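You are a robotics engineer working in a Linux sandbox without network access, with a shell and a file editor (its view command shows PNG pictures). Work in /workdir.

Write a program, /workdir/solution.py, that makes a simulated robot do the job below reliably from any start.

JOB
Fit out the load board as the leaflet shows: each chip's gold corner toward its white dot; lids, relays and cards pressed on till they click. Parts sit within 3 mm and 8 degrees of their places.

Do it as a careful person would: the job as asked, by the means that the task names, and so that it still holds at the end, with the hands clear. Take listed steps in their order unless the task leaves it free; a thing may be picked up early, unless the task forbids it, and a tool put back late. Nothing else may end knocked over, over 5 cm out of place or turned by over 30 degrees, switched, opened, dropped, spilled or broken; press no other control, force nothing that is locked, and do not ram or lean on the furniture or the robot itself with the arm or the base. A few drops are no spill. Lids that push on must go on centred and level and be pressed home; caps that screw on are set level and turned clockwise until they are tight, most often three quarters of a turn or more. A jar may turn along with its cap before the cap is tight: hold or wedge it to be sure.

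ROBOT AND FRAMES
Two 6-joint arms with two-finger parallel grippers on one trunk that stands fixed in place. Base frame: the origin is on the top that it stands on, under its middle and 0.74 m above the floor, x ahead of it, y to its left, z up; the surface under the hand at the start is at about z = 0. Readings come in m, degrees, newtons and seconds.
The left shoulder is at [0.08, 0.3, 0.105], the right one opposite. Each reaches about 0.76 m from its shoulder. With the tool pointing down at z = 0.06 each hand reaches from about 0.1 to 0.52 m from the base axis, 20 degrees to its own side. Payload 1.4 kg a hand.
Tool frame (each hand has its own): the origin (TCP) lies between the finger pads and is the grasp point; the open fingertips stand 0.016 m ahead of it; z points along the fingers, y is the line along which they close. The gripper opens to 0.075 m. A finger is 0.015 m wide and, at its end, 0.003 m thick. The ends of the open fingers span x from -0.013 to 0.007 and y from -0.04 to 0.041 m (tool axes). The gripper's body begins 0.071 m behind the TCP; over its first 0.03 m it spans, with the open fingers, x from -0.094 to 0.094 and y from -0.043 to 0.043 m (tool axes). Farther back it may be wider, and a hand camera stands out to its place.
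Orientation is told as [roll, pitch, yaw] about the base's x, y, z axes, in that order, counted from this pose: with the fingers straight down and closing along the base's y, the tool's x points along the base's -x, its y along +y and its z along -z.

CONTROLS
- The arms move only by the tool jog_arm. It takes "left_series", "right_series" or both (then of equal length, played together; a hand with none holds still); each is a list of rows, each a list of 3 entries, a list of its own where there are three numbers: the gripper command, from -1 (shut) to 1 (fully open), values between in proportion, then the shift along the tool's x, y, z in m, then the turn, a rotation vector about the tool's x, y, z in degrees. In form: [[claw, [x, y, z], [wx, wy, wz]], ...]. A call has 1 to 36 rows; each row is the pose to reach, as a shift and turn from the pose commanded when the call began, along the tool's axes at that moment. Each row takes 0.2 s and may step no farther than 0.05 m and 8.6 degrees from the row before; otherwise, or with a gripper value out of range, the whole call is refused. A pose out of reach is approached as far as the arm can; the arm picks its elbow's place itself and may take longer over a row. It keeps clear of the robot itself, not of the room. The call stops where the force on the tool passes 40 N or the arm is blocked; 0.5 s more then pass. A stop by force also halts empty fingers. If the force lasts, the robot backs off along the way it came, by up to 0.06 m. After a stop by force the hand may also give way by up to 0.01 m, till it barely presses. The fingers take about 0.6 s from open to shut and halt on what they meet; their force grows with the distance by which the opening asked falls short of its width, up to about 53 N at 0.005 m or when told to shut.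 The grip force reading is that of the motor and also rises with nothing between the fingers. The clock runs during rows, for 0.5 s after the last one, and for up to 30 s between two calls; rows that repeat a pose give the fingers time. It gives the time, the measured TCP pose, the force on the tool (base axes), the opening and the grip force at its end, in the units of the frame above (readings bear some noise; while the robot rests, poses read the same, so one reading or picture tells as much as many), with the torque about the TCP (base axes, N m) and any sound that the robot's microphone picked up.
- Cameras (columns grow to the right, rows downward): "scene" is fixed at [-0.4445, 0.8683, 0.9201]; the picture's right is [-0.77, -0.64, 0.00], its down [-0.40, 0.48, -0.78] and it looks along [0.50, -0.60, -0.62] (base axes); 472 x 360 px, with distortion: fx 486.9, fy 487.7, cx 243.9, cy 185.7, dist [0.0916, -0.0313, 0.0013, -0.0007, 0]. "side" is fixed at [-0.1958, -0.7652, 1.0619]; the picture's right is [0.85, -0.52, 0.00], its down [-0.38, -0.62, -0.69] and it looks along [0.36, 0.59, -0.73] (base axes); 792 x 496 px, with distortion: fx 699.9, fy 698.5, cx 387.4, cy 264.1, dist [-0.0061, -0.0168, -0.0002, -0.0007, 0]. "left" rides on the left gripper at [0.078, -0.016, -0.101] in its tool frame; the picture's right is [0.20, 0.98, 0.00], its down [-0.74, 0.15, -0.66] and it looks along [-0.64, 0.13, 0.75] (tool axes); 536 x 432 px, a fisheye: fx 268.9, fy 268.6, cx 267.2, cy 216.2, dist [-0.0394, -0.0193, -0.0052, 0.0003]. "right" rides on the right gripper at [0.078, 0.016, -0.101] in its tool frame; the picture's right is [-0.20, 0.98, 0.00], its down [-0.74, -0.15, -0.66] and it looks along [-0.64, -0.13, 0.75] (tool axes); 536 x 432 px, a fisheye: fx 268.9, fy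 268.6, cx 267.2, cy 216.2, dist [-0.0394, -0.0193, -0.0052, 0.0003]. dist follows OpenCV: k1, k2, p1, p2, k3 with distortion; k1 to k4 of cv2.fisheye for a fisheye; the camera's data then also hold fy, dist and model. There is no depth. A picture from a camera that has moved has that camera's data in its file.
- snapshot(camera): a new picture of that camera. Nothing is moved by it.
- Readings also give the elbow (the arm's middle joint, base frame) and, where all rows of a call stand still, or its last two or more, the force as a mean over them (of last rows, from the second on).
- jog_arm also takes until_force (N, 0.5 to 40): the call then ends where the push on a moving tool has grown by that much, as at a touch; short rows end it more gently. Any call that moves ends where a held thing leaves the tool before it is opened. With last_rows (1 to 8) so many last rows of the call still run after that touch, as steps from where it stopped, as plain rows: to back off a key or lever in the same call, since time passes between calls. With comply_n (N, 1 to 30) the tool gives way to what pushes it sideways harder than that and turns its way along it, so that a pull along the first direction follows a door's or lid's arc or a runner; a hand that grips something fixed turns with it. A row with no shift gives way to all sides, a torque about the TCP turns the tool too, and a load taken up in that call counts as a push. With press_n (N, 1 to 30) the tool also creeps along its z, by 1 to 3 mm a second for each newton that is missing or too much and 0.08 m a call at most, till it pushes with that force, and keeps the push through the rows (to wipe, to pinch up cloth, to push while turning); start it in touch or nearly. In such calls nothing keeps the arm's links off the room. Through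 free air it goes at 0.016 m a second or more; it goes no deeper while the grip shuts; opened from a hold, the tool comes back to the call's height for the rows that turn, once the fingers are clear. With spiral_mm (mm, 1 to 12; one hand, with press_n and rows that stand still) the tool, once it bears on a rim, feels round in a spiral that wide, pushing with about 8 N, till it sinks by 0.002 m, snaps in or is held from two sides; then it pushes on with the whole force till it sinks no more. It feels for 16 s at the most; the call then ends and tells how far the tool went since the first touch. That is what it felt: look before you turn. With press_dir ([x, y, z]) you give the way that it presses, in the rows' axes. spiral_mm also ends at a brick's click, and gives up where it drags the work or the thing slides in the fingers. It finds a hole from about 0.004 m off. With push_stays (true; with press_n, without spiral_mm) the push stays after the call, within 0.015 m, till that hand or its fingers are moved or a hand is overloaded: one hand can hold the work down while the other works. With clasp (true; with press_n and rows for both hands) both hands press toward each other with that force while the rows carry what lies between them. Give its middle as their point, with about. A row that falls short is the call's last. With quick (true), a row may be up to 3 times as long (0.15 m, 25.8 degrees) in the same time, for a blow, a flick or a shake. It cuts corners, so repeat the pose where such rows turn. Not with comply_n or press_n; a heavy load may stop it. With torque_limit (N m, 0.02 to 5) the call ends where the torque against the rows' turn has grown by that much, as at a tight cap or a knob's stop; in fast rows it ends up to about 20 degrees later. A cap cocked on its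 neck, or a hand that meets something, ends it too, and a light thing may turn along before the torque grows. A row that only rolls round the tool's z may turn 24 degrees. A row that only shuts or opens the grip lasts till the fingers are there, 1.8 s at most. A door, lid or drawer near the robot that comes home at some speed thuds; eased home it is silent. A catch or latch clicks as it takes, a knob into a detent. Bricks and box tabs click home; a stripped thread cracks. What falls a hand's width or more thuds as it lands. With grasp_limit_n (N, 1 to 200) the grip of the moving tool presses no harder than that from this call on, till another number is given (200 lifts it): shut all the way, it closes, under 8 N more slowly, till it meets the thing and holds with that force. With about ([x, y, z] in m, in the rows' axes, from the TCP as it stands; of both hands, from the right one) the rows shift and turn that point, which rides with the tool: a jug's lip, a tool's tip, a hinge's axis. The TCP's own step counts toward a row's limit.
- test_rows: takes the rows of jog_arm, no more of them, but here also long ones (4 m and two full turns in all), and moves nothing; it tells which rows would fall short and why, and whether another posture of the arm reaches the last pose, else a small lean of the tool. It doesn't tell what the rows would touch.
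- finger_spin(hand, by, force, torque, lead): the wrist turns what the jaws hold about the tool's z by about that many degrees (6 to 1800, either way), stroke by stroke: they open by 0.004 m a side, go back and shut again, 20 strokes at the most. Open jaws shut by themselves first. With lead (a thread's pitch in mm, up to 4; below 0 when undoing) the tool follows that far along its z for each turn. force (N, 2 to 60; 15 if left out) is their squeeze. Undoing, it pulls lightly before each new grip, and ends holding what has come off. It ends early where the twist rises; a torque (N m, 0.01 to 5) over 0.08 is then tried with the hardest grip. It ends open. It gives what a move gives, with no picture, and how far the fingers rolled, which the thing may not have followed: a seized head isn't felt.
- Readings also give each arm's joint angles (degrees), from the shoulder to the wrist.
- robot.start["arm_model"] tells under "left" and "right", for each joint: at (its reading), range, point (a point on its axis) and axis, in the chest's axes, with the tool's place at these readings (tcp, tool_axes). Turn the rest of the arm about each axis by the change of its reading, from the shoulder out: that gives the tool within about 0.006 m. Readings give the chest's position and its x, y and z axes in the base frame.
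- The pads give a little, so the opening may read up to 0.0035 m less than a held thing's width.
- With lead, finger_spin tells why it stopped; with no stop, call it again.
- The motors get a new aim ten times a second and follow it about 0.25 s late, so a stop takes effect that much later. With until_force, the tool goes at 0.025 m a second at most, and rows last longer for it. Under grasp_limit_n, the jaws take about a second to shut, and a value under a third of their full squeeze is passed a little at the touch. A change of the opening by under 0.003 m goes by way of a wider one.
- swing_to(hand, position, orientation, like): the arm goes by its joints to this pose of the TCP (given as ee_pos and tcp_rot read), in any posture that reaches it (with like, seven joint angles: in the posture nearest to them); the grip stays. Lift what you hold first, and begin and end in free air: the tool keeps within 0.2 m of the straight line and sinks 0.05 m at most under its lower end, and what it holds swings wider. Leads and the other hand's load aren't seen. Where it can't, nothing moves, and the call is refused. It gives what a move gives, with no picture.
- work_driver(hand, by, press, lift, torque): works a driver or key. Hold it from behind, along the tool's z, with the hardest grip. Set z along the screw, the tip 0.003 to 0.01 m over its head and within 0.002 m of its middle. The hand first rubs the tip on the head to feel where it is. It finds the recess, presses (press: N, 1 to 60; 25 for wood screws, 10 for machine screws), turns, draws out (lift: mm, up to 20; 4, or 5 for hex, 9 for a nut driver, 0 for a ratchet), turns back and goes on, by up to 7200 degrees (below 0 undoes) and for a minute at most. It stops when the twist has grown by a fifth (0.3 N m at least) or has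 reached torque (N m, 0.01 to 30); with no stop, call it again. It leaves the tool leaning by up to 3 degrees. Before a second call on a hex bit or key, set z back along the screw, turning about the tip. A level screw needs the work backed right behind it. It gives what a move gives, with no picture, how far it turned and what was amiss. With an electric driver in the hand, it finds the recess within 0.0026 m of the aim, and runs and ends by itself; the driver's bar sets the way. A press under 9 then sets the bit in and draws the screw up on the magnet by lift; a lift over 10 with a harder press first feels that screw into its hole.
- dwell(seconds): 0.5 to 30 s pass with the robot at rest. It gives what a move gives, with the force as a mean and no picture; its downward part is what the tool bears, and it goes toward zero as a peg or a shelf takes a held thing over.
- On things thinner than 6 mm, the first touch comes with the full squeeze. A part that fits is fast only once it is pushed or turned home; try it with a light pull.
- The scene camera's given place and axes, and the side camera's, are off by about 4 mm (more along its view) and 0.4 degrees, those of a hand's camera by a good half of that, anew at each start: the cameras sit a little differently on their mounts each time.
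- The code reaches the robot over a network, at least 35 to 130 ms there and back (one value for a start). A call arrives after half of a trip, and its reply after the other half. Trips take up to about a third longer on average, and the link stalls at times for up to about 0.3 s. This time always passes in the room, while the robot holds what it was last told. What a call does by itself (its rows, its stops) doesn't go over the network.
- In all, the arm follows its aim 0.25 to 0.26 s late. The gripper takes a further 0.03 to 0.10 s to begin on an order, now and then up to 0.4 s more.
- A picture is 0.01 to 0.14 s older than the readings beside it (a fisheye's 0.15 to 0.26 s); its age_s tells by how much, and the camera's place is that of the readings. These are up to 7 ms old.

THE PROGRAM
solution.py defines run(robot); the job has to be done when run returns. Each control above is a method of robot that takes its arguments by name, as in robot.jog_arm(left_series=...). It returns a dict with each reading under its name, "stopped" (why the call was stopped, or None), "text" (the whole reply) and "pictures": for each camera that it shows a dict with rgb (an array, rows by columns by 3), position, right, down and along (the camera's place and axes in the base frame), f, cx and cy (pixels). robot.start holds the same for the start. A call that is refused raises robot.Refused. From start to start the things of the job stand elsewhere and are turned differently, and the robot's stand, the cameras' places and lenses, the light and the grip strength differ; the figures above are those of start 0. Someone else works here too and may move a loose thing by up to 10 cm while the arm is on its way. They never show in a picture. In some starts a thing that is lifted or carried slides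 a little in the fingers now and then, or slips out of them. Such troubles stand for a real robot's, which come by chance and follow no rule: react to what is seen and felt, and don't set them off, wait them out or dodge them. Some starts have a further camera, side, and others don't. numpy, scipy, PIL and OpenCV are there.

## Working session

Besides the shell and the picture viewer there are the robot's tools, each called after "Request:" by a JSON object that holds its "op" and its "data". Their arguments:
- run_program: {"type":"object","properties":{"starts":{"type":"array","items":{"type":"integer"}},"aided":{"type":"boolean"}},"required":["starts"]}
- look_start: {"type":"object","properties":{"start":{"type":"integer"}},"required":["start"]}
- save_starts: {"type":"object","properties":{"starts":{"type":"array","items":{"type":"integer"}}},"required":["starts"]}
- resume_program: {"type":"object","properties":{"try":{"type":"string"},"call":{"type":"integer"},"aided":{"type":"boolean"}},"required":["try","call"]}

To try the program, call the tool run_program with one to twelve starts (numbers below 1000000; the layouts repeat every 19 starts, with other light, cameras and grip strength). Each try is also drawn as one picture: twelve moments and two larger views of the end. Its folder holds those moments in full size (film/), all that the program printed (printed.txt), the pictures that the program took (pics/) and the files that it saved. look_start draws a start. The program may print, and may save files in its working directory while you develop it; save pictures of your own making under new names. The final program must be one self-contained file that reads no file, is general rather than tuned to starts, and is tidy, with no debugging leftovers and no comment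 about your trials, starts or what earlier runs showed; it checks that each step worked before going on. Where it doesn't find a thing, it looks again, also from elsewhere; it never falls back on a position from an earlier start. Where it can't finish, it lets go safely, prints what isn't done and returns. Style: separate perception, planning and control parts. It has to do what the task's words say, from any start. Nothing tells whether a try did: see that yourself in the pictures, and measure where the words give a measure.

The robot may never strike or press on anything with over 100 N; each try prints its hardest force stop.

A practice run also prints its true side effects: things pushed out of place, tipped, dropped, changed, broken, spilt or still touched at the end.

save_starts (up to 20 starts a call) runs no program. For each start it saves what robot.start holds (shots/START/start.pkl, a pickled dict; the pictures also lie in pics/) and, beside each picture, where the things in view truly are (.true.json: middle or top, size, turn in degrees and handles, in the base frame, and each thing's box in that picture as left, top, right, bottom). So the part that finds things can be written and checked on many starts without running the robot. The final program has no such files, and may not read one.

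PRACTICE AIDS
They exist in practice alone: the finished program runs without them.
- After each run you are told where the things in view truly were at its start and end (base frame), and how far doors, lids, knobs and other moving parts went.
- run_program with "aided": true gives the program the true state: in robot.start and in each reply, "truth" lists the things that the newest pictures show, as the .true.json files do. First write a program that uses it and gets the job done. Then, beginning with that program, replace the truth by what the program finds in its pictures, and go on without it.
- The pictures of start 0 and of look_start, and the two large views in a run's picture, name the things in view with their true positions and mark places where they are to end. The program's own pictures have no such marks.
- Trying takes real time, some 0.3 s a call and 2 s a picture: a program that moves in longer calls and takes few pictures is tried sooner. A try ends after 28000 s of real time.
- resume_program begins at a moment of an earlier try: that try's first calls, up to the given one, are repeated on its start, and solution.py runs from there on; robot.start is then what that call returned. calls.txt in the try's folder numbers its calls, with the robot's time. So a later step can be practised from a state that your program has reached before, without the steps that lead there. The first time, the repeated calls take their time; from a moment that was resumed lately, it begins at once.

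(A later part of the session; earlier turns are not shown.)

```bash
cd /workdir; cat src/j_grasps.py src/j_touches.py src/k_arm.py
```

```text
from i_motion import *


# ======================================================================================================================
# Planning: grips, and moves of parts
# ======================================================================================================================

PAD_POINTS = lattice(np.arange(-8, 6), [0], np.arange(1.5, 16))
GRIP_SLIDES = lattice(np.arange(-6, 6.1, 1.5), [0], np.arange(-7, 7.1, 0.75))
TIP_CLEARANCE, LEAST_OVERLAP, STEEPEST = 1.2, 30, 56
RELEASE_GAP, LIFT, CAMERA_ANGLE = 6.0, 24.0, 36.0
LEAST_GRIP_COST, GOOD_PLAN, DETOUR_COST, HARD_PICK = 0.35, 1.5, 1.5, 4.5
SKEWS = [turn_z(turn) @ turn_x(roll) @ turn_y(lean) for turn, roll, lean in sorted(
    lattice((0, -15, 15, -30, 30), (0, -14, 14), (0, -14, 14))[1:], key=norm)]

# frame: the tool's pose in the part's frame. skew: the turn that the closing jaws give the part, in its own frame.
Grip = namedtuple("Grip", "frame hold")
Move = namedtuple("Move", "cost hand grip opening goal skew final", defaults=(np.eye(4), False))


def lean_of(tool):
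    """The angle between the fingers and straight down."""
    return np.degrees(np.arccos(np.clip(-tool[2, 2], -1, 1)))


def centred_grips(kind):
    """The grips with the pads on the middles of two faces, at all tilts about the line of closing."""
    return [Grip(shift(z=(hold.bottom + hold.top) / 2) @ turn_z(hold.heading + flip) @ turn_y(tilt) @ pose(TOOL_DOWN)
                 @ pose(position=-PAD_MIDDLE), hold)
            for hold in kind.holds for flip in (0, 180) for tilt in np.arange(-180, 180, 7.5)]


def look_pose(tool):
    """Where the hand waits over a part to look at it."""
    return shift(z=18) @ tool @ shift(z=-32)


def rise_over(terrain, kind, place):
    """How far a part has to be lifted to be clear of all that is round it."""
    return LIFT - 8 - min(0, terrain.clearance(apply(place, kind.shape.outline()), 12))


def posture_cost(space, tools, opening):
    """The strain of taking these tool poses, or infinity if one is out of reach or the hand's bulk is in the way."""
    cost = 0.0
    for tool in tools:
        joints = space.joints(tool)
        margin = min(joint_margin(joints), joints[2] - JOINT_LOW[2] - 5)
        room = space.bulk_clearance(joints, tool, opening) if margin > 1.5 else -1
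        if room < 0:
            return np.inf
        cost = max(cost, max(0, 12 - margin) / 8 + max(0, 10 - room) / 10 + max(0, 45 - joints[2]) / 50)
    return cost + space.bad_luck(tools[0])


def finger_room(terrain, tool, openings, margins):
    """For each slide of the grip, the widest of the margins that the fingers' ends keep from things, or zero."""
    skin = np.vstack([finger_skin(opening) for opening in openings])
    points = apply(tool, skin[skin[:, 2] > -25] + GRIP_SLIDES[:, None])
    return np.max([margin * (terrain.clearance(points, margin) >= TIP_CLEARANCE) for margin in margins], 0)


def overlap_cost(grip):
    """For each slide of the grip, how poorly the pads cover the faces."""
    hold = grip.hold
    points = apply(turn_z(-hold.heading) @ grip.frame, PAD_POINTS + GRIP_SLIDES[:, None])[..., [0, 2]]
    points -= (0, (hold.bottom + hold.top) / 2)
    half = np.array([hold.length, hold.top - hold.bottom]) / 2
    covered = np.clip(half + 0.5 - abs(points), 0, 1).prod(-1)
    area = covered.sum(1)
    off_centre = abs((points * covered[..., None]).sum(1) / (area[:, None] + 1e-6)) @ (0.12, 0.06)
    overhang = np.maximum(0, -points[..., 1].min(1) - half[1] + TIP_CLEARANCE)
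    return np.where(area < LEAST_OVERLAP, np.inf, 60 / (area + 1e-6) + off_centre + 0.25 * overhang)


def stages(kind, spot, lies):
    """The poses in which a part may be set down at a spot."""
    return [resting(kind, turn_z(heading) @ lie, *spot[:2]) for lie in lies for heading in range(0, 360, 45)
            if heading < 360 / kind.symmetry or abs(lie[2, 2]) < 0.99]


def placing_cost(space, kind, grip, place):
    """How hard it is to bring a part that is held in a certain way to a place."""
    tool = shift(z=2) @ place @ grip.frame
    if lean_of(tool) > STEEPEST + 8:
        return np.inf
    tools = [tool, shift(z=rise_over(space.terrain, kind, place)) @ tool]
    return (lean_of(tool) / 28) ** 2 + posture_cost(space, tools, grip.hold.width + RELEASE_GAP)


def refuge(space, kind, grip, spots):
    """The nearest good pose in which to set a held part down, or None."""
    for spot in spots:
        cost, _, place = min((placing_cost(space, kind, grip, place), index, place)
                             for index, place in enumerate(stages(kind, spot, kind.lies[:3])))
        if cost < 6:
            return place
    return None


class Stance:
    """A pose at which a part is taken or set down, and how hard it is to get there with each grip."""

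    def __init__(self, planner, place, taking):
        self.planner, self.pose, self.taking = planner, place, taking
        self.rise = rise_over(planner.terrain, planner.kind, place)
        leans = np.degrees(np.arccos(np.clip(-planner.directions @ place[2, :3], -1, 1)))
        self.lean_costs = np.where(leans < STEEPEST, (leans / (45 if taking else 28)) ** 2, np.inf)
        self.strains = {}

    def for_seating(self):
        """Adds a cost for grips with which the camera looks straight down the part, whose foot it then cannot see."""
        frames = np.array([self.pose @ grip.frame for grip in self.planner.grips])
        aslant = abs(np.degrees(np.arctan2(frames[:, 2, 0], -frames[:, 2, 2])) - CAMERA_ANGLE)
        self.lean_costs += (np.maximum(0, 15 - aslant) / 4) ** 2
        return self

    def strain(self, hand, number):
        if (hand, number) not in self.strains:
            grip = self.planner.grips[number]
            tool = shift(z=2) @ self.pose @ grip.frame
            tools = [tool, shift(z=self.rise + 2) @ tool] + [look_pose(tool)] * self.taking
            self.strains[hand, number] = posture_cost(self.planner.spaces[hand], tools, grip.hold.width + 12)
        return self.strains[hand, number]


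class FreeAir:
    """A stance that suits every grip."""

    pose, lean_costs = shift(z=900), 0.0

    @staticmethod
    def strain(hand, number):
        return 0.0


class Planner:
    """Finds how to take one part where it lies and bring it to a seat."""

    def __init__(self, spaces, kind, place, seat):
        self.spaces, self.kind = spaces, kind
        self.terrain = next(iter(spaces.values())).terrain
        self.grips = centred_grips(kind)
        self.directions = np.array([grip.frame[:3, 2] for grip in self.grips])
        self.start = Stance(self, place, True)
        self.seats = [Stance(self, seat @ twin, False).for_seating() for twin in twins(kind)[:2]]
        self.pick_cost = self.cost_of_taking(self.start)
        self.direct = self.best_move(self.start, self.seats) if self.pick_cost < np.inf else None

    def fitted(self, hand, grip, start, goal):
        """Slides a grip to where it holds best while the fingers have room at both ends of the move."""
        width, best = grip.hold.width, Move(np.inf, hand, grip, 0, goal)
        room = finger_room(self.terrain, goal @ grip.frame, (width, width + RELEASE_GAP), (1, 2, 3))
        costs = grip.hold.cost + overlap_cost(grip) + np.array([np.inf, 0.5, 0.2, 0])[room]
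        for gap, gap_cost in ((16, 0), (10, 0.3), (6, 0.8)):
            if costs.min() + gap_cost < best.cost:
                room = finger_room(self.terrain, start @ grip.frame, (width + 2, width + gap), (1, 2, 3))
                total = costs + gap_cost + np.array([np.inf, 1.2, 0.4, 0])[room]
                if total.min() < best.cost:
                    slid = grip._replace(frame=grip.frame @ pose(position=GRIP_SLIDES[total.argmin()]))
                    best = Move(total.min(), hand, slid, width + gap, goal)
        return best

    def best_move(self, start, goals, limit=np.inf):
        """The cheapest move under the limit from one stance to any of the others, or None."""
        best = None
        for bound, number, index in sorted((cost, number, index) for index, goal in enumerate(goals)
                                           for number, cost in enumerate(start.lean_costs + goal.lean_costs)):
            if bound + LEAST_GRIP_COST >= limit:
                break
            goal = goals[index]
            first, second = (goal, start) if goal in self.seats else (start, goal)
            strain, hand = min((first.strain(hand, number) + second.strain(hand, number)
                                if first.strain(hand, number) < limit else np.inf, hand) for hand in self.spaces)
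            if bound + strain + LEAST_GRIP_COST < limit:
                move = self.fitted(hand, self.grips[number], start.pose, goal.pose)
                if bound + strain + move.cost < limit:
                    limit = bound + strain + move.cost
                    best = move._replace(cost=limit, final=goal in self.seats)
        return best

    def cost_of_taking(self, stance):
        move = self.best_move(stance, [FreeAir])
        return move.cost if move else np.inf

    def promise(self):
        """A rough cost by which to choose among like parts."""
        return self.direct.cost if self.direct else 10 + min(self.pick_cost, 10)

    def useful_lies(self):
        """An upright part stays upright on its way."""
        return self.kind.lies[:1 if self.start.pose[2, 2] > 0.9 and self.kind.lies[0] is UPRIGHT else 3]

    def by_stage(self, groups, limit):
        """The first move of the cheapest way under the limit that leads over one of the stages, or None."""
        best, patience = None, 3
        for group in groups:
            if limit < GOOD_PLAN or not patience:
                break
            for stage in group:
                onward = self.best_move(Stance(self, stage, True), self.seats, limit - LEAST_GRIP_COST / 2)
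                there = onward and self.best_move(self.start, [Stance(self, stage, False)], 2 * (limit - onward.cost))
                if there:
                    best, limit = there, onward.cost + there.cost / 2
            patience -= limit < np.inf
        return best

    def fetching(self, spots):
        """A move that just brings a part nearer, if need be with jaws that meet it askew, or None."""
        middle = pose(position=self.kind.shape.middle())
        for turn in [np.eye(4)] + (SKEWS if self.kind.shape.radius() < 28 else []):
            skew = middle @ turn @ invert(middle)
            start = Stance(self, self.start.pose @ skew, True)
            if self.cost_of_taking(start) == np.inf:
                continue
            for spot in spots:
                goals = [Stance(self, stage, False) for stage in stages(self.kind, spot, self.useful_lies())]
                move = self.best_move(start, goals, 2 * HARD_PICK)
                if move:
                    return move._replace(skew=skew)
        return None

    def next_move(self, spots, perches, detours):
        """The part's next move, into its seat or to a spot or perch on the way there, or None."""
        move = self.direct
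        if self.pick_cost < np.inf:
            groups = [perches] + [stages(self.kind, spot, self.useful_lies()) for spot in spots]
            move = self.by_stage(groups, move.cost - DETOUR_COST * (1 + detours) if move else np.inf) or move
        return move or self.fetching(spots)
from j_grasps import *


# ======================================================================================================================
# Planning: pressing and dragging with the fingertips
# ======================================================================================================================

FINGERTIP = np.array([TIP_INNER, TIP_OUTER, (-8.5, 0, 15), (-8.5, 2.7, 15), TIP_BACK])
DRAGS = np.array([length * np.array([cos(heading), sin(heading), 0])
                  for length in (35, 65, 95) for heading in range(0, 360, 30)])

# tool: the tool's pose when the fingertips touch the part. way: how far they then draw it.
Touch = namedtuple("Touch", "cost hand tool opening way")


def orientations(leans):
    """Tool orientations with the fingers leaning by these angles, to all sides."""
    return [turn_z(side) @ turn_y(lean) @ turn_z(heading - side) @ pose(TOOL_DOWN)
            for lean in leans for side in range(0, 360 if lean else 1, 30) for heading in range(0, 360, 30)]


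def touching(orientation, point, opening):
    """The tool pose that sets the fingers' lowest corners on a point."""
    corners = apply(orientation, np.vstack([finger_points(FINGERTIP, side, opening) for side in (-1, 1)]))
    return pose(position=point - corners[corners[:, 2] < corners[:, 2].min() + 1.2].mean(0)) @ orientation


def touch_cost(space, tools, opening):
    skin = finger_skin(opening)
    if min(space.terrain.clearance(apply(tool, skin[skin[:, 2] > -25]), 2) for tool in tools) < TIP_CLEARANCE:
        return np.inf
    return (lean_of(tools[0]) / 30) ** 2 + posture_cost(space, tools + [shift(z=LIFT) @ tool for tool in tools], opening)


def plan_press(spaces, kind, place):
    """How to press straight down on a part that stands in its seat, or None."""
    top = apply(place, (0, 0, kind.shape.vertices()[:, 2].max()))
    opening = 2 * kind.bore + 8 if kind.bore else 0.0
    for leans in ((0,), (10, 20)):
        tools = [touching(orientation, top, opening) for orientation in orientations(leans)]
        options = [Touch(touch_cost(space, [tool], opening), hand, tool, opening, np.zeros(3))
                   for hand, space in spaces.items() for tool in tools]
        best = min(options, key=lambda touch: touch.cost)
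        if best.cost < np.inf:
            return best
    return None


def top_points(kind, place):
    """A few points on a lying part's highest faces, well apart and away from their rims."""
    own = Terrain(np.zeros(MAP_CELLS.shape[:2]), [(kind.shape, place)])
    middle = apply(place, kind.shape.middle())
    points = middle + flat_offsets(30, 1.5)
    points[:, 2] = own.height(points)
    level = own.height(points[:, None] + flat_offsets(4, 4) * 1.1).min(1) > points[:, 2].max() - 1.5
    points = points[level & (norm((points - middle)[:, :2]) >= (kind.bore and kind.bore + 5))]
    chosen = []
    for point in points[np.argsort(norm(points - middle))]:
        if all(norm(point - other) > 16 for other in chosen):
            chosen.append(point)
    return chosen


def slides_freely(terrain, kind, place, way):
    """Whether a part meets nothing on a way that it does not already rest on."""
    outline = apply(place, kind.shape.outline())
    allowed = np.maximum(terrain.height(outline, 5), np.maximum(3, outline[:, 2] - 2))
    return all((terrain.height(outline + share * way, 3) <= allowed).all() for share in np.linspace(0.15, 1.1, 9))


def plan_drag(planner, spots):
    """How to draw a part that is hard to take to where it is easier, or None."""
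    kind, place, spaces = planner.kind, planner.start.pose, planner.spaces
    starts = [Touch(touch_cost(space, [tool], 0.0), hand, tool, 0.0, None)
              for point in top_points(kind, place) for hand, space in spaces.items()
              if norm(point - arm_base(hand)) < 640
              for tool in (touching(orientation, point, 0.0) for orientation in orientations((0, 14, 26, 35, 42)))]
    starts = sorted((touch for touch in starts if touch.cost < np.inf), key=lambda touch: touch.cost)

    def hardship(way):
        there = pose(position=way) @ place
        astray = min((norm((spot - there[:3, 3])[:2]) for spot in spots), default=0.0)
        return min(planner.cost_of_taking(Stance(planner, there, True)), 2 * HARD_PICK) + astray / 150 + norm(way) / 200

    ways = [way for way in DRAGS if starts and slides_freely(planner.terrain, kind, place, way)]
    best, limit = None, hardship(np.zeros(3)) + 0.3
    for cost, way in sorted(((hardship(way), way) for way in ways), key=lambda option: option[0]):
        for touch in starts[:60]:
            if cost + touch.cost / 4 >= limit:
                break
            tools = [pose(position=share * way) @ touch.tool for share in (0, 0.55, 1.1)]
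            total = cost + touch_cost(spaces[touch.hand], tools, 0.0) / 4
            if total < limit:
                best, limit = touch._replace(cost=total, way=way), total
    return best


def plan_action(planner, spots, tray, detours):
    """The next move or drag of a part, or None."""
    homes = [tray @ home for home in CHIP.homes] if planner.kind is CHIP and tray is not None else []
    perches = [place for place in homes if planner.terrain.height(place[:3, 3]) < PEDESTAL_TOP + 2]
    drag = plan_drag(planner, spots) if HARD_PICK < planner.pick_cost < np.inf and detours < 3 else None
    return drag or planner.next_move(spots, perches, detours) or plan_drag(planner, spots)
from j_touches import *


# ======================================================================================================================
# Control: one arm
# ======================================================================================================================

JOINT_STIFFNESS = np.array([80, 80, 80, 10, 10, 10]) * 1000 * np.radians(1) ** 2
JOINT_FRICTION = np.array([0.2, 0.5, 0.38, 0.22, 0.32, 0.34])
JOINT_PLAY = np.array([0.1, 0, 0, 0, 0, 0])


class Stopped(Exception):
    """A move ended early."""


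def read_tool(reply, hand):
    rotation = Rotation.from_euler("xyz", reply[hand + "_tcp_rot"], degrees=True).as_matrix() @ TOOL_DOWN
    return pose(rotation, 1000 * np.array(reply[hand + "_ee_pos"]))


def read_mount(reply, hand):
    picture = reply["pictures"][hand]
    axes = Rotation.from_matrix(np.array([picture["right"], picture["down"], picture["along"]]).T).as_matrix()
    return invert(read_tool(reply, hand)) @ pose(axes, 1000 * np.array(picture["position"]))


class Lag:
    """By how much each joint trails its command, either way. What is learnt of it holds only close by."""

    def __init__(self):
        self.extra = {1: np.zeros(6), -1: np.zeros(6)}

    def expected(self, directions, moves):
        extra = np.where(directions > 0, self.extra[1], self.extra[-1])
        return JOINT_FRICTION * directions + extra * np.exp(-abs(moves) / 2)

    def learn(self, lags, directions, moves):
        for way, extra in self.extra.items():
            extra *= np.exp(-abs(moves) / 2)
            extra += 0.7 * (directions == way) * (np.clip(lags - way * JOINT_FRICTION, -0.6, 0.6) - extra)


class Arm:
    """Moves one arm to true poses, making up for its errors and its friction."""

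    def __init__(self, robot, hand, calibration):
        self.robot, self.hand, self.calibration = robot, hand, calibration
        self.reply, self.lag = robot.start, Lag()
        self.readings = inverse_kinematics(hand, read_tool(robot.start, hand))
        self.command, self.swing_side = None, 0.0
        self.opening_asked, self.table_colour, self.sounds = FULL_OPENING, TABLE_RGB, ""

    @property
    def tool(self):
        return self.calibration.tool(self.hand, self.readings, self.swing_side)

    @property
    def joints(self):
        """The readings, with the first joint's play taken out."""
        return self.readings - JOINT_PLAY * self.swing_side

    @property
    def opening(self):
        return 1000 * self.reply[self.hand + "_width"]

    def _take(self, reply):
        readings = inverse_kinematics(self.hand, read_tool(reply, self.hand))
        self.swing_side = np.clip(self.swing_side + (readings[0] - self.readings[0]) / JOINT_PLAY[0], -1, 1)
        self.reply, self.readings = reply, readings
        self.sounds += reply["text"]

    def rest(self):
        """Commands the pose that the arm has, so that the command is known and the arm pushes on nothing."""
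        tool = forward_kinematics(self.hand, self.readings)
        orientation = Rotation.from_matrix(tool[:3, :3] @ TOOL_DOWN).as_euler("xyz", degrees=True)
        self.command = self.readings.copy()
        self._take(self.robot.swing_to(hand=self.hand, position=(tool[:3, 3] / 1000).tolist(),
                                       orientation=orientation.tolist()))

    def send(self, commands, **options):
        """Plays joint commands as rows."""
        if self.command is None:
            self.rest()
        commands = [posture for pair in zip([self.command] + commands, commands)
                    for posture in postures_between(self.hand, pair, 46, 8.2)]
        claw = float(np.clip(2 * self.opening_asked / FULL_OPENING - 1, -1, 1))
        for first in range(0, len(commands), 36):
            back = invert(forward_kinematics(self.hand, self.command))
            twists = [to_twist(back @ forward_kinematics(self.hand, joints)) for joints in commands[first:first + 36]]
            rows = [[claw, (twist[:3] / 1000).tolist(), np.degrees(twist[3:]).tolist()] for twist in twists]
            try:
                self._take(self.robot.jog_arm(**{self.hand + "_series": rows}, **options))
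            except self.robot.Refused as refusal:
                raise Stopped(f"a move was refused: {refusal}") from refusal
            self.command = commands[first:first + 36][-1]
            if self.reply["stopped"] or "out of reach" in self.reply["text"]:
                self.command = None
                raise Stopped(self.reply["stopped"] or "out of reach")

    def follow(self, way, free=True, **options):
        """Takes the joints through a list of postures, leading each by the lag to be expected."""
        if self.command is None:
            self.rest()
        start, previous, command = self.readings, self.joints, self.command
        commands, directions = [], np.zeros(6)
        for joints in way:
            moving = abs(joints - previous) > 0.04
            directions = np.where(moving, np.sign(joints - previous), directions)
            previous = np.where(moving, joints, previous)
            ahead = joints + JOINT_PLAY * directions + self.lag.expected(directions, joints - start)
            command = np.where(directions != 0, ahead, np.clip(command, joints - JOINT_FRICTION, joints + JOINT_FRICTION))
            commands.append(command)
        self.send(commands + [command], **options)
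        self.lag.learn(self.command - self.readings, directions * free, self.readings - start)

    def straight(self, *tools, step=12.0, **options):
        """Moves the tool in straight lines through true poses."""
        way = []
        for start, end in zip((self.tool, *tools), tools):
            count = int(max(norm(end[:3, 3] - start[:3, 3]) / step, angle_between(start, end) / 5)) + 1
            way += [self.calibration.joints(self.hand, blend(start, end, share)) for share in np.linspace(0, 1, count + 1)[1:]]
        self.follow([np.clip(joints, JOINT_LOW - 1, JOINT_HIGH + 1) for joints in way], **options)

    def settle(self, tool, tolerance, tries=2):
        """Corrects what is left of an error after a move."""
        for _ in range(tries):
            if norm(self.tool[:3, 3] - tool[:3, 3]) > tolerance:
                self.straight(tool)

    def push(self, point, force):
        """Shifts the command by so much that the soft joints push with this much more force at a point."""
        torques = np.r_[force, np.cross(point, force)] @ joint_twists(self.hand, self.readings)
        self.send([self.command + share * torques / JOINT_STIFFNESS for share in (0.5, 1, 1)])

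    def relax(self):
        """Takes the command back to where the arm is."""
        self.follow([self.joints], free=False)

    def feel_round(self, direction, force, width):
        """Presses on in a direction and feels for a hole in a spiral."""
        try:
            self.send([self.command] * 2, press_n=force, spiral_mm=width, press_dir=(direction @ self.tool[:3, :3]).tolist())
        except Stopped:
            pass
        self.rest()

    def set_opening(self, opening, **options):
        self.opening_asked = opening
        if self.command is None:
            self.rest()
        self.send([self.command] * 2, **options)

    def look(self):
        picture = self.robot.snapshot(camera=self.hand)["pictures"][self.hand]
        view = self.calibration.locate(View(picture, self.hand, self.readings, self.swing_side, self.opening))
        colour = table_colour(view)
        view.table_colour = self.table_colour = self.table_colour if colour is None else colour
        return view
```

```bash
cd /workdir; cat src/n_job.py src/l_survey.py; cat dev/harness.py
```

```text
from m_handling import *


# ======================================================================================================================
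# Control: the job
# ======================================================================================================================

MOVES_PER_STEP = 14


class Job:
    """Works through the leaflet's steps."""

    def __init__(self, robot):
        self.cell = Cell(robot)
        self.survey = Survey(self.cell)

    def spaces(self, without):
        return {hand: space for hand, space in self.cell.spaces(without).items() if hand in self.cell.hands}

    def choose(self, step):
        """The part to go for next, and the move or drag to make with it."""
        cell = self.cell
        planners = {part: Planner(self.spaces(part), step.kind, part.pose, cell.board @ step.seat)
                    for part in cell.loose if part.kind is step.kind}
        for part in sorted(planners, key=lambda part: planners[part].promise() - part.detours):
            action = plan_action(planners[part], cell.free_spots(part), cell.tray, part.detours)
            if action:
                return part, action
        return None, None

    def confirm(self, step, view):
        """Whether a step's part shows in its seat, in this picture or else in one from elsewhere."""
        seated = [other for other in self.cell.seated.values() if other is not step]
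        if sits_in_seat(step, view, self.cell.board, seated):
            return True
        return any(sits_in_seat(step, other, self.cell.board, seated)
                   for other in self.survey.overlook(apply(self.cell.board @ step.seat, flat_offsets(40, 20)), 2))

    def press_home(self, step, part):
        """Presses on a part that stands in its seat till it clicks; returns a picture of the result."""
        for _ in range(2):
            touch = plan_press(self.spaces(part), step.kind, part.pose)
            if touch is None:
                raise Stopped("the part cannot be pressed")
            log(' top press', touch.hand, touch.cost)  #D
            errand = Touching(self.cell, part, touch)
            if errand.press():
                break
        return errand.arm.look()

    def bring(self, step, errand):
        """Makes one move with a part."""
        part, move = errand.part, errand.move
        if not errand.approach():
            return
        errand.take()
        if not move.final:
            errand.set_down(move.goal)
            part.detours += 1
            return
        clicked = errand.seat(step)
        errand.view = errand.arm.look()
        if step.kind.clicks and not clicked:
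            errand.view = self.press_home(step, part)
        if not self.confirm(step, errand.view):
            raise Lost(f"the {step.kind.name} does not sit in its seat")
        self.cell.loose.remove(part)
        self.cell.seated[step.name] = step

    def advance(self, step):
        """Makes the next move toward a step, and recovers if it goes wrong."""
        part, action = self.choose(step)
        if part is None:
            log('NO PLAN', [p.middle for p in self.cell.loose if p.kind is step.kind])  #D
            self.cell.loose = [other for other in self.cell.loose if other.kind is not step.kind]
            self.survey.hunt(step.kind)
            return
        log(step.name, 'at', part.middle.round(), action.hand, round(action.cost, 1), 'DRAG %s' % action.way if isinstance(action, Touch) else ('final' if action.final else 'stage %s' % action.goal[:3, 3].round(), round(lean_of(part.pose @ action.skew @ action.grip.frame)), round(lean_of(action.goal @ action.grip.frame)), action.grip.hold.width, action.opening))  #D
        errand = (Touching if isinstance(action, Touch) else Handling)(self.cell, part, action)
        try:
            if isinstance(action, Touch):
                errand.drag()
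            else:
                self.bring(step, errand)
        except (Stopped, Lost) as trouble:
            log('TROUBLE', repr(trouble))  #D
            self.recover(errand, trouble)

    def recover(self, errand, trouble):
        """Clears the hand, and looks for the part if it is no longer known where it is."""
        lost = isinstance(trouble, Lost) or errand.dropped
        if not lost:
            self.cell.mishaps[errand.hand].append(errand.aim)
        for _ in range(3):
            try:
                errand.give_up()
                break
            except (Stopped, Lost) as again:
                log('TROUBLE again', repr(again))  #D
                lost = lost or errand.dropped
        if lost:
            self.cell.loose.remove(errand.part)
            self.survey.hunt(errand.kind, errand.part.middle, [errand.arm.look()])

    def do(self, step):
        for _ in range(MOVES_PER_STEP):
            if step.name not in self.cell.seated and (step.base is None or step.base in self.cell.seated):
                try:
                    self.advance(step)
                except Stopped as trouble:
                    log('TROUBLE outside', repr(trouble))  #D
                    print(f"{step.name}: {trouble}")

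    def work(self):
        if self.cell.board is None:
            self.survey.run()
            checkpoint(self, 'survey')  #D
        for step in STEPS:
            if step.name not in self.cell.seated:
                self.do(step)
                checkpoint(self, str(STEPS.index(step)), step)  #D

    def finish(self):
        """Takes the hands out of the way, and tells what is left undone."""
        try:
            self.cell.park()
        except Stopped as trouble:
            print(f"The arms could not be parked: {trouble}")
        undone = [step.name for step in STEPS if step.name not in self.cell.seated]
        print("Not done: " + ", ".join(undone) if undone else "The board is fitted out.")


def run(robot):
    job = Job(robot)
    try:
        job.work()
    except (Unfinished, Stopped) as trouble:
        print(f"The job had to be broken off: {trouble}")
    job.finish()
from k_arm import *


# ======================================================================================================================
# Control: the survey of the table
# ======================================================================================================================

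BOARD_IN_SIGHT = 665.0


class Unfinished(Exception):
    """The job, or a step of it, cannot be done."""


class Part:
    """A part that has been found."""

    def __init__(self, kind, place):
        self.kind, self.pose = kind, place
        self.detours = 0

    @property
    def middle(self):
        return apply(self.pose, self.kind.shape.middle())


class Cell:
    """Both arms and what is known of the table."""

    def __init__(self, robot):
        self.calibration = Calibration({hand: read_mount(robot.start, hand) for hand in SIDES})
        self.arms = {hand: Arm(robot, hand, self.calibration) for hand in SIDES}
        self.surroundings, self.heights = Surroundings(), assumed_heights()
        self.tray, self.loose, self.seated = None, [], {}
        self.hands, self.working = list(SIDES), set(SIDES)
        self.mishaps, self.felt = {hand: [] for hand in SIDES}, []

    @property
    def board(self):
        return self.calibration.board

    def seated_things(self, board=None):
        return [(step.kind.shape, (self.board if board is None else board) @ step.seat) for step in self.seated.values()]

    def things(self, without=None):
        """The shapes and poses of all that is known to be on the table."""
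        things = [(shape, place) for shape, place in ((BOARD, self.board), (TRAY, self.tray)) if place is not None]
        return things + self.seated_things() + [(part.kind.shape, part.pose) for part in self.loose if part is not without]

    def missing(self, kind):
        """How many parts of a kind are neither seated nor known to lie somewhere."""
        return (sum(step.kind is kind and step.name not in self.seated for step in STEPS)
                - sum(part.kind is kind for part in self.loose))

    def terrain(self, without=None):
        return Terrain(self.heights, self.things(without) + self.felt)

    def free_spots(self, without=None):
        return free_spots(self.surroundings, self.terrain(without), self.board, 16)

    def spaces(self, without=None):
        terrain = self.terrain(without)
        return {hand: Space(hand, self.calibration, terrain, self.mishaps[hand]) for hand in SIDES}

    def travel(self, hand, joints, load=np.zeros((0, 3)), without=None):
        """Takes an arm to a posture through free air, after parking the other."""
        spaces = self.spaces(without)
        for other in self.working - {hand}:
            self._travel(spaces[other], parked_joints(other))
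        self.working = {hand}
        self._travel(spaces[hand], joints, load)

    def _travel(self, space, joints, load=np.zeros((0, 3))):
        arm = self.arms[space.hand]
        way, clearance = space.route(arm.joints, joints, max(arm.opening, arm.opening_asked), load)
        if clearance < -12:
            raise Stopped("no clear way")
        arm.follow(way)

    def look_from(self, hand, joints):
        self.travel(hand, joints)
        if self.arms[hand].opening_asked < FULL_OPENING:
            self.arms[hand].set_opening(FULL_OPENING)
        return self.arms[hand].look()

    def park(self):
        for hand in sorted(self.working):
            self._travel(self.spaces()[hand], parked_joints(hand))
        self.working = set()


class Survey:
    """Calibrates the arms on the board and looks over the table."""

    def __init__(self, cell):
        self.cell, self.calibration = cell, cell.calibration
        self.views, self.sighted, self.traces, self.decoys = [], [], [], []
        spaces = cell.spaces()
        self.viewpoints = {hand: [joints for joints in viewpoints(hand)
                                  if spaces[hand].travel_clearance(joints, FULL_OPENING, np.zeros((0, 3))) > 5]
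                           for hand in SIDES}

    def take(self, hand, joints):
        self.views.append(self.cell.look_from(hand, joints))
        return self.views[-1]

    def relocate(self):
        for view in self.views:
            self.calibration.locate(view)

    def imagined(self, hand, joints):
        """A view as it would be from a posture, without its picture."""
        view = copy.copy(next(view for view in self.views if view.hand == hand))
        view.camera = self.calibration.tool(hand, joints) @ self.calibration.mount(hand)
        view.to_camera = invert(view.camera)
        return view

    def find_board(self):
        for swing in (20, -15, 50):
            for hand, side in SIDES.items():
                self.take(hand, np.array([-side * swing, -15, 92, 78, 0, 0.0]))
            spots = blob_spots(colour_map(self.views, "green", BOARD_TOP), 124, 250, 1, MAP_CELLS[..., 0] < 400)
            if len(spots) and any(view.shows(spots[0] + flat_offsets(120, 30)).mean() > 0.6 for view in self.views):
                self.calibration.board = shift(*spots[0][:2], BOARD_TOP)
                return
        raise Unfinished("the board was not found")

    def board_share(self, view):
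        """How much of the board a view shows from near enough."""
        spots = apply(self.cell.board, lattice(np.linspace(-60, 60, 4), np.linspace(-120, 120, 7), [0]))
        return view.shows(spots).mean() * (norm(view.eye - self.cell.board[:3, 3]) < 470)

    def sight(self, view):
        """Adds a view of the board to the calibration."""
        if view not in self.sighted and self.board_share(self.calibration.locate(view)) > 0.45:
            fit = sight_board(view, self.cell.board, self.calibration.doubt(view))
            if fit is not None:
                self.calibration.add_board(view, fit)
                self.sighted.append(view)

    def calibration_postures(self, hand, count):
        """The postures with the board well in sight that tell most about the arm's errors."""
        options = []
        for joints in self.viewpoints[hand]:
            view = self.imagined(hand, joints)
            if self.board_share(view) > 0.7:
                camera, twists = self.calibration.camera_jacobian(hand, joints)
                noise = POSE_NOISE * max(1, norm(view.eye - self.cell.board[:3, 3]) / 260) ** 2
                options.append((joints, (adjoint(invert(camera)) @ twists) / noise[:, None]))
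        information, chosen = np.diag(ERROR_SPREADS ** -2), []
        for _ in range(min(count, len(options))):
            gains = [np.linalg.slogdet(information + rows.T @ rows)[1] for _, rows in options]
            joints, rows = options.pop(int(np.argmax(gains)))
            information += rows.T @ rows
            chosen.append(joints)
        return chosen

    def covering_postures(self, wanted, count, views):
        """Postures that add most to the sight of the wanted spots in these views, as pairs of hand and joints."""
        def worth(view):
            return view.shows(wanted) * np.clip((340 / norm(wanted - view.eye)) ** 2 - 0.25, 0, 1)

        options = [(hand, joints) for hand in self.cell.hands for joints in self.viewpoints[hand] if joints[4] == 0]
        worths = np.array([worth(self.imagined(*option)) for option in options])
        cover, chosen = sum((worth(view) for view in views), np.zeros(len(wanted))), []
        while len(chosen) < count:
            gains = (np.exp(-1.5 * cover) * (1 - np.exp(-1.5 * worths))).mean(1)
            if gains.max() < 0.006:
                break
            chosen.append(options[gains.argmax()])
            cover += worths[gains.argmax()]
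            worths[gains.argmax()] = 0
        return chosen

    def in_turn(self, hand, postures):
        """The postures in an order that keeps the way short."""
        postures, here = list(postures), self.cell.arms[hand].joints
        while postures:
            here = postures.pop(int(np.argmin([norm((joints - here) * (2, 1, 1, 1, 1, 1)) for joints in postures])))
            yield here

    def calibrate(self):
        cell = self.cell
        cell.hands = [hand for hand in reversed(SIDES) if norm((cell.board[:3, 3] - arm_base(hand))[:2]) < BOARD_IN_SIGHT]
        for hand in cell.hands:
            for joints in self.in_turn(hand, self.calibration_postures(hand, 6)):
                self.sight(self.take(hand, joints))
            own = [view for view in self.views if view.hand == hand]
            self.calibration.add_fingers(hand, fit_fingers(own, self.calibration.mount(hand)))
            self.relocate()
        cell.hands = [hand for hand in cell.hands if self.calibration.knows(hand)]
        self.views = [view for view in self.views if view.hand in cell.hands]
        if not cell.hands:
            raise Unfinished("the board was not found")

    def overlook(self, wanted, count, views=()):
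        """Takes pictures that, with the given ones, show the wanted spots; returns the new ones."""
        chosen, before = self.covering_postures(wanted, count, views), len(self.views)
        for hand in sorted(SIDES, key=lambda hand: hand not in self.cell.working):
            for joints in self.in_turn(hand, [joints for owner, joints in chosen if owner == hand]):
                self.take(hand, joints)
        return self.views[before:]

    def work_area(self):
        spots = lattice(np.arange(10, 620, 25), np.arange(-560, 561, 25) + self.cell.board[1, 3], [0])
        return spots[np.min([norm(spots - arm_base(hand)) for hand in self.cell.hands], 0) < 660]

    def map_surroundings(self):
        """Works out the heights of all that is not one of the known things."""
        cell = self.cell
        self.traces += cell.things()
        cell.surroundings = Surroundings()
        for view in self.views:
            cell.surroundings.add(view, self.traces)
        cell.heights = cell.surroundings.heights(cell.board)

    def find(self, kind, views, area, least=FAIR_MATCH, thorough=False):
        """Adds the missing parts of a kind that these pictures show to the loose ones."""
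        cell = self.cell
        matches = find_parts(kind, views, cell.board, cell.tray, area, cell.missing(kind), cell.things() + self.decoys, thorough)
        log(' find', kind.name, [(round(m.quality, 2), apply(m.pose, kind.shape.middle()).round().tolist(), round(m.pose[2, 2], 2)) for m in matches]) if thorough or any(m.quality < GOOD_MATCH for m in matches) or len(matches) < cell.missing(kind) else 0  #D
        cell.loose += [Part(kind, match.pose) for match in matches if match.quality > least]

    def hunt(self, kind, spot=None, views=()):
        """Looks for the missing parts of a kind: in the pictures at hand, round a spot, then all over the table."""
        cell, views = self.cell, list(views)
        rounds = [(self.work_area(), 14, True, GOOD_MATCH), (self.work_area(), 0, True, FAIR_MATCH)]
        if spot is not None:
            near = spot * (1, 1, 0) + flat_offsets(130, 26)
            rounds = [(near, 0, norm(MAP_CELLS - near.mean(0)) < 140, GOOD_MATCH),
                      (near, 3, norm(MAP_CELLS - near.mean(0)) < 170, GOOD_MATCH)] + rounds
        for wanted, count, area, least in rounds:
            if cell.missing(kind) and count:
                views += self.overlook(wanted, count, views)
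            if cell.missing(kind) and views:
                self.find(kind, views, area & cell.surroundings.open_area(), least, thorough=True)
        self.map_surroundings()

    def run(self):
        cell = self.cell
        self.find_board()
        self.calibrate()
        self.overlook(self.work_area(), 16, self.views)
        for view in self.views:
            self.sight(view)
        self.relocate()
        tray = find_tray(self.views, cell.board)
        cell.tray = tray.pose if tray.quality > FAIR_MATCH else None
        self.map_surroundings()
        for kind in KINDS:
            self.find(kind, self.views, cell.surroundings.open_area())
        self.map_surroundings()
import os;os.environ['OMP_NUM_THREADS']=os.environ['OPENBLAS_NUM_THREADS']='1'
import sys,time,pickle,io,copyreg,glob;sys.path[:0]=['/workdir/src','/workdir/dev']
import importlib,builtins;builtins.NCALL=0
TOP=importlib.import_module(sorted(os.path.basename(f)[:-3] for f in glob.glob('/workdir/src/*.py'))[-1]);globals().update({k:v for k,v in vars(TOP).items() if not k.startswith('__')})
np.set_printoptions(precision=2,suppress=True,linewidth=170)
NAMED={**{'K'+k.name:k for k in KINDS},**{'S'+k.name:k.shape for k in KINDS},**{'T'+s.name:s for s in STEPS},'board':BOARD,'tray':TRAY}
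IDS={id(v):k for k,v in NAMED.items()}
class Proxy:
    def __init__(s,robot): s.r=robot;s.start=robot.start;s.Refused=robot.Refused;s.n=0;s.last=robot.start;s.truth=[];s.time=robot.start['time']
    def __getattr__(s,name):
        f=getattr(s.r,name)
        def g(**k):
            s.n+=1;s.last=f(**k);s.time=s.last.get('time',s.time)
            r=s.last
            if name!='snapshot':
                h=k.get('hand') or ('left' if 'left_series' in k else 'right')
                tx=[l for l in r['text'].split('\n') if not l.startswith(('left_','right_','chest','time')) and 'joints allow' not in l]
                with open('trace.txt','a') as o: print(s.n,s.time,name[:3],h[0],len(k.get(h+'_series',[])),{a:b for a,b in k.items() if 'series' not in a and name=='jog_arm'} or '',r[h+'_joint angles'],'P',[round(1000*x) for x in r[h+'_ee_pos']],'F',r[h+'_wrist_force'],'M',r[h+'_moment'],'w',round(1000*r[h+'_width'],1),*[t[:150] for t in tx],file=o)
            else:
                with open('trace.txt','a') as o: print(s.n,'snap',[l for l in r['text'].split('\n') if 'heard' in l] or '',file=o)
            builtins.NCALL=s.n
            if 'truth' in s.last and name=='snapshot': s.truth=s.last['truth']
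            return s.last
        return g
def _mkview(d):
    v=View.__new__(View);v.__dict__.update(d);v.rgb=cv2.imread(v.rgb) if isinstance(v.rgb,str) else cv2.imdecode(v.rgb,1);v.locate(v.tool,invert(v.tool)@v.camera);return v
class P(pickle.Pickler):
    def persistent_id(s,o): return 'robot' if isinstance(o,Proxy) else IDS.get(id(o))
    def reducer_override(s,o):
        if isinstance(o,View):
            import hashlib;d=dict(o.__dict__);n='/workdir/ck/views/'+hashlib.md5(o.rgb.tobytes()).hexdigest()+'.png'
            if not os.path.exists(n): cv2.imwrite(n,o.rgb)
            d['rgb']=n;d['zones']=None;return _mkview,(d,)
        if isinstance(o,Surroundings):
            import zlib;return _mksu,(zlib.compress(pickle.dumps(o.__dict__),1),)
        return NotImplemented
def _mksu(b):
    import zlib;o=Surroundings.__new__(Surroundings);o.__dict__.update(pickle.loads(zlib.decompress(b)));return o
def dump(o,name):
    with open(name,'wb') as f: P(f).dump(o)
def load(name,robot=None):
    class U(pickle.Unpickler):
        def persistent_load(s,k): return robot if k=='robot' else NAMED[k]
    return U(open(name,'rb')).load()
def checkpoint(job,tag,step=None):
    robot=job.cell.arms['left'].robot;run=os.path.basename(os.getcwd())
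    if step is not None:
        nm={'chip':'set-up chip','red card':'red plug-in card','yellow card':'yellow plug-in card'}.get(step.kind.name,step.kind.name);c=apply(job.cell.board@step.seat,step.kind.shape.middle())
        ts=[t for t in robot.truth if t['name']==nm]
        if ts: t=min(ts,key=lambda t:norm(np.array(t['centre'])*1000-c));log(' TRUTH',(np.array(t['centre'])*1000-c).round(),t['yaw'],t['tilt'],t.get('foot_top_z'))
    os.makedirs('/workdir/ck/views',exist_ok=True);job.calls=robot.n;dump(job,f'/workdir/ck/{run}_{tag}@{robot.time}.pkl');log(f'CK {tag} call {robot.n} t {robot.time} cpu {time.process_time():.0f}')
def restore(robot):
    st=robot.start
    if st['time']<1: return None
    s=os.getcwd().split('start')[-1];fs=sorted(glob.glob(f'/workdir/ck/*_start{s}_*@*.pkl'))[::-1]
    d=[abs(float(f.split('@')[1][:-4])-st['time']) for f in fs];f=fs[int(np.argmin(d))]
    log('restored',os.path.basename(f),round(min(d),2));return load(f,robot)
def dev_run(robot,hook=None):
    robot=Proxy(robot);job=restore(robot)
    if job is None: job=Job(robot)
    elif isinstance(job,Survey): s=job;job=Job.__new__(Job);job.survey=s;job.cell=s.cell;s.decoys=[];s.cell.felt=[];s.cell.mishaps={h:[] for h in SIDES};job.calls={'0':52,'1':54,'9':53,'4':43}[os.getcwd().split('start')[-1]];[setattr(p,'detours',0) for p in s.cell.loose]
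    robot.n=getattr(job,'calls',0)
    if hook: return hook(job,robot)
    job.work();job.finish()
def log(*a):
    with open('log.txt','a') as f: print(*[round(x,2) if isinstance(x,float) else x for x in a],'#%d'%NCALL,file=f)
def show(name,view,*things,z=2.0,box=500,at=None):
    """overlay picture; things = (shape,pose,others,held)"""
    c=view.project(apply(things[0][1],things[0][0].middle()) if at is None else at)
    A=np.array([[z,0,box/2-z*c[0]],[0,z,box/2-z*c[1]]]);im=cv2.warpAffine(view.rgb[:,:,::-1].copy(),A,(box,box),flags=cv2.INTER_CUBIC);im=(255*(im/255.)**.7).astype(np.uint8)
    for S,T,others,held in things:
        pts=visible_edges(view,S,T,others,held)
        if len(pts[0])>3:
            e=find_edges(view,T,pts,2)
            for q,r in zip(e.pixels,abs(e.offsets).min(1)): cv2.circle(im,tuple(np.round((A@[*q,1])*8).astype(int)),6,((255,255,0) if held else (0,255,0)) if r<.7 else (0,0,255),-1,cv2.LINE_AA,3)
    im=np.ascontiguousarray(im);cv2.putText(im,name,(5,18),0,.55,(0,255,255));show.n+=1;cv2.imwrite('s%03d_%s.jpg'%(show.n,name.replace(' ','_')),im,[1,88])
show.n=0
import builtins;builtins.log=log;builtins.checkpoint=checkpoint;builtins.show=show;builtins.tw=lambda T:tw(T)
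def tw(T): return to_twist(T)/TWIST_UNITS
```

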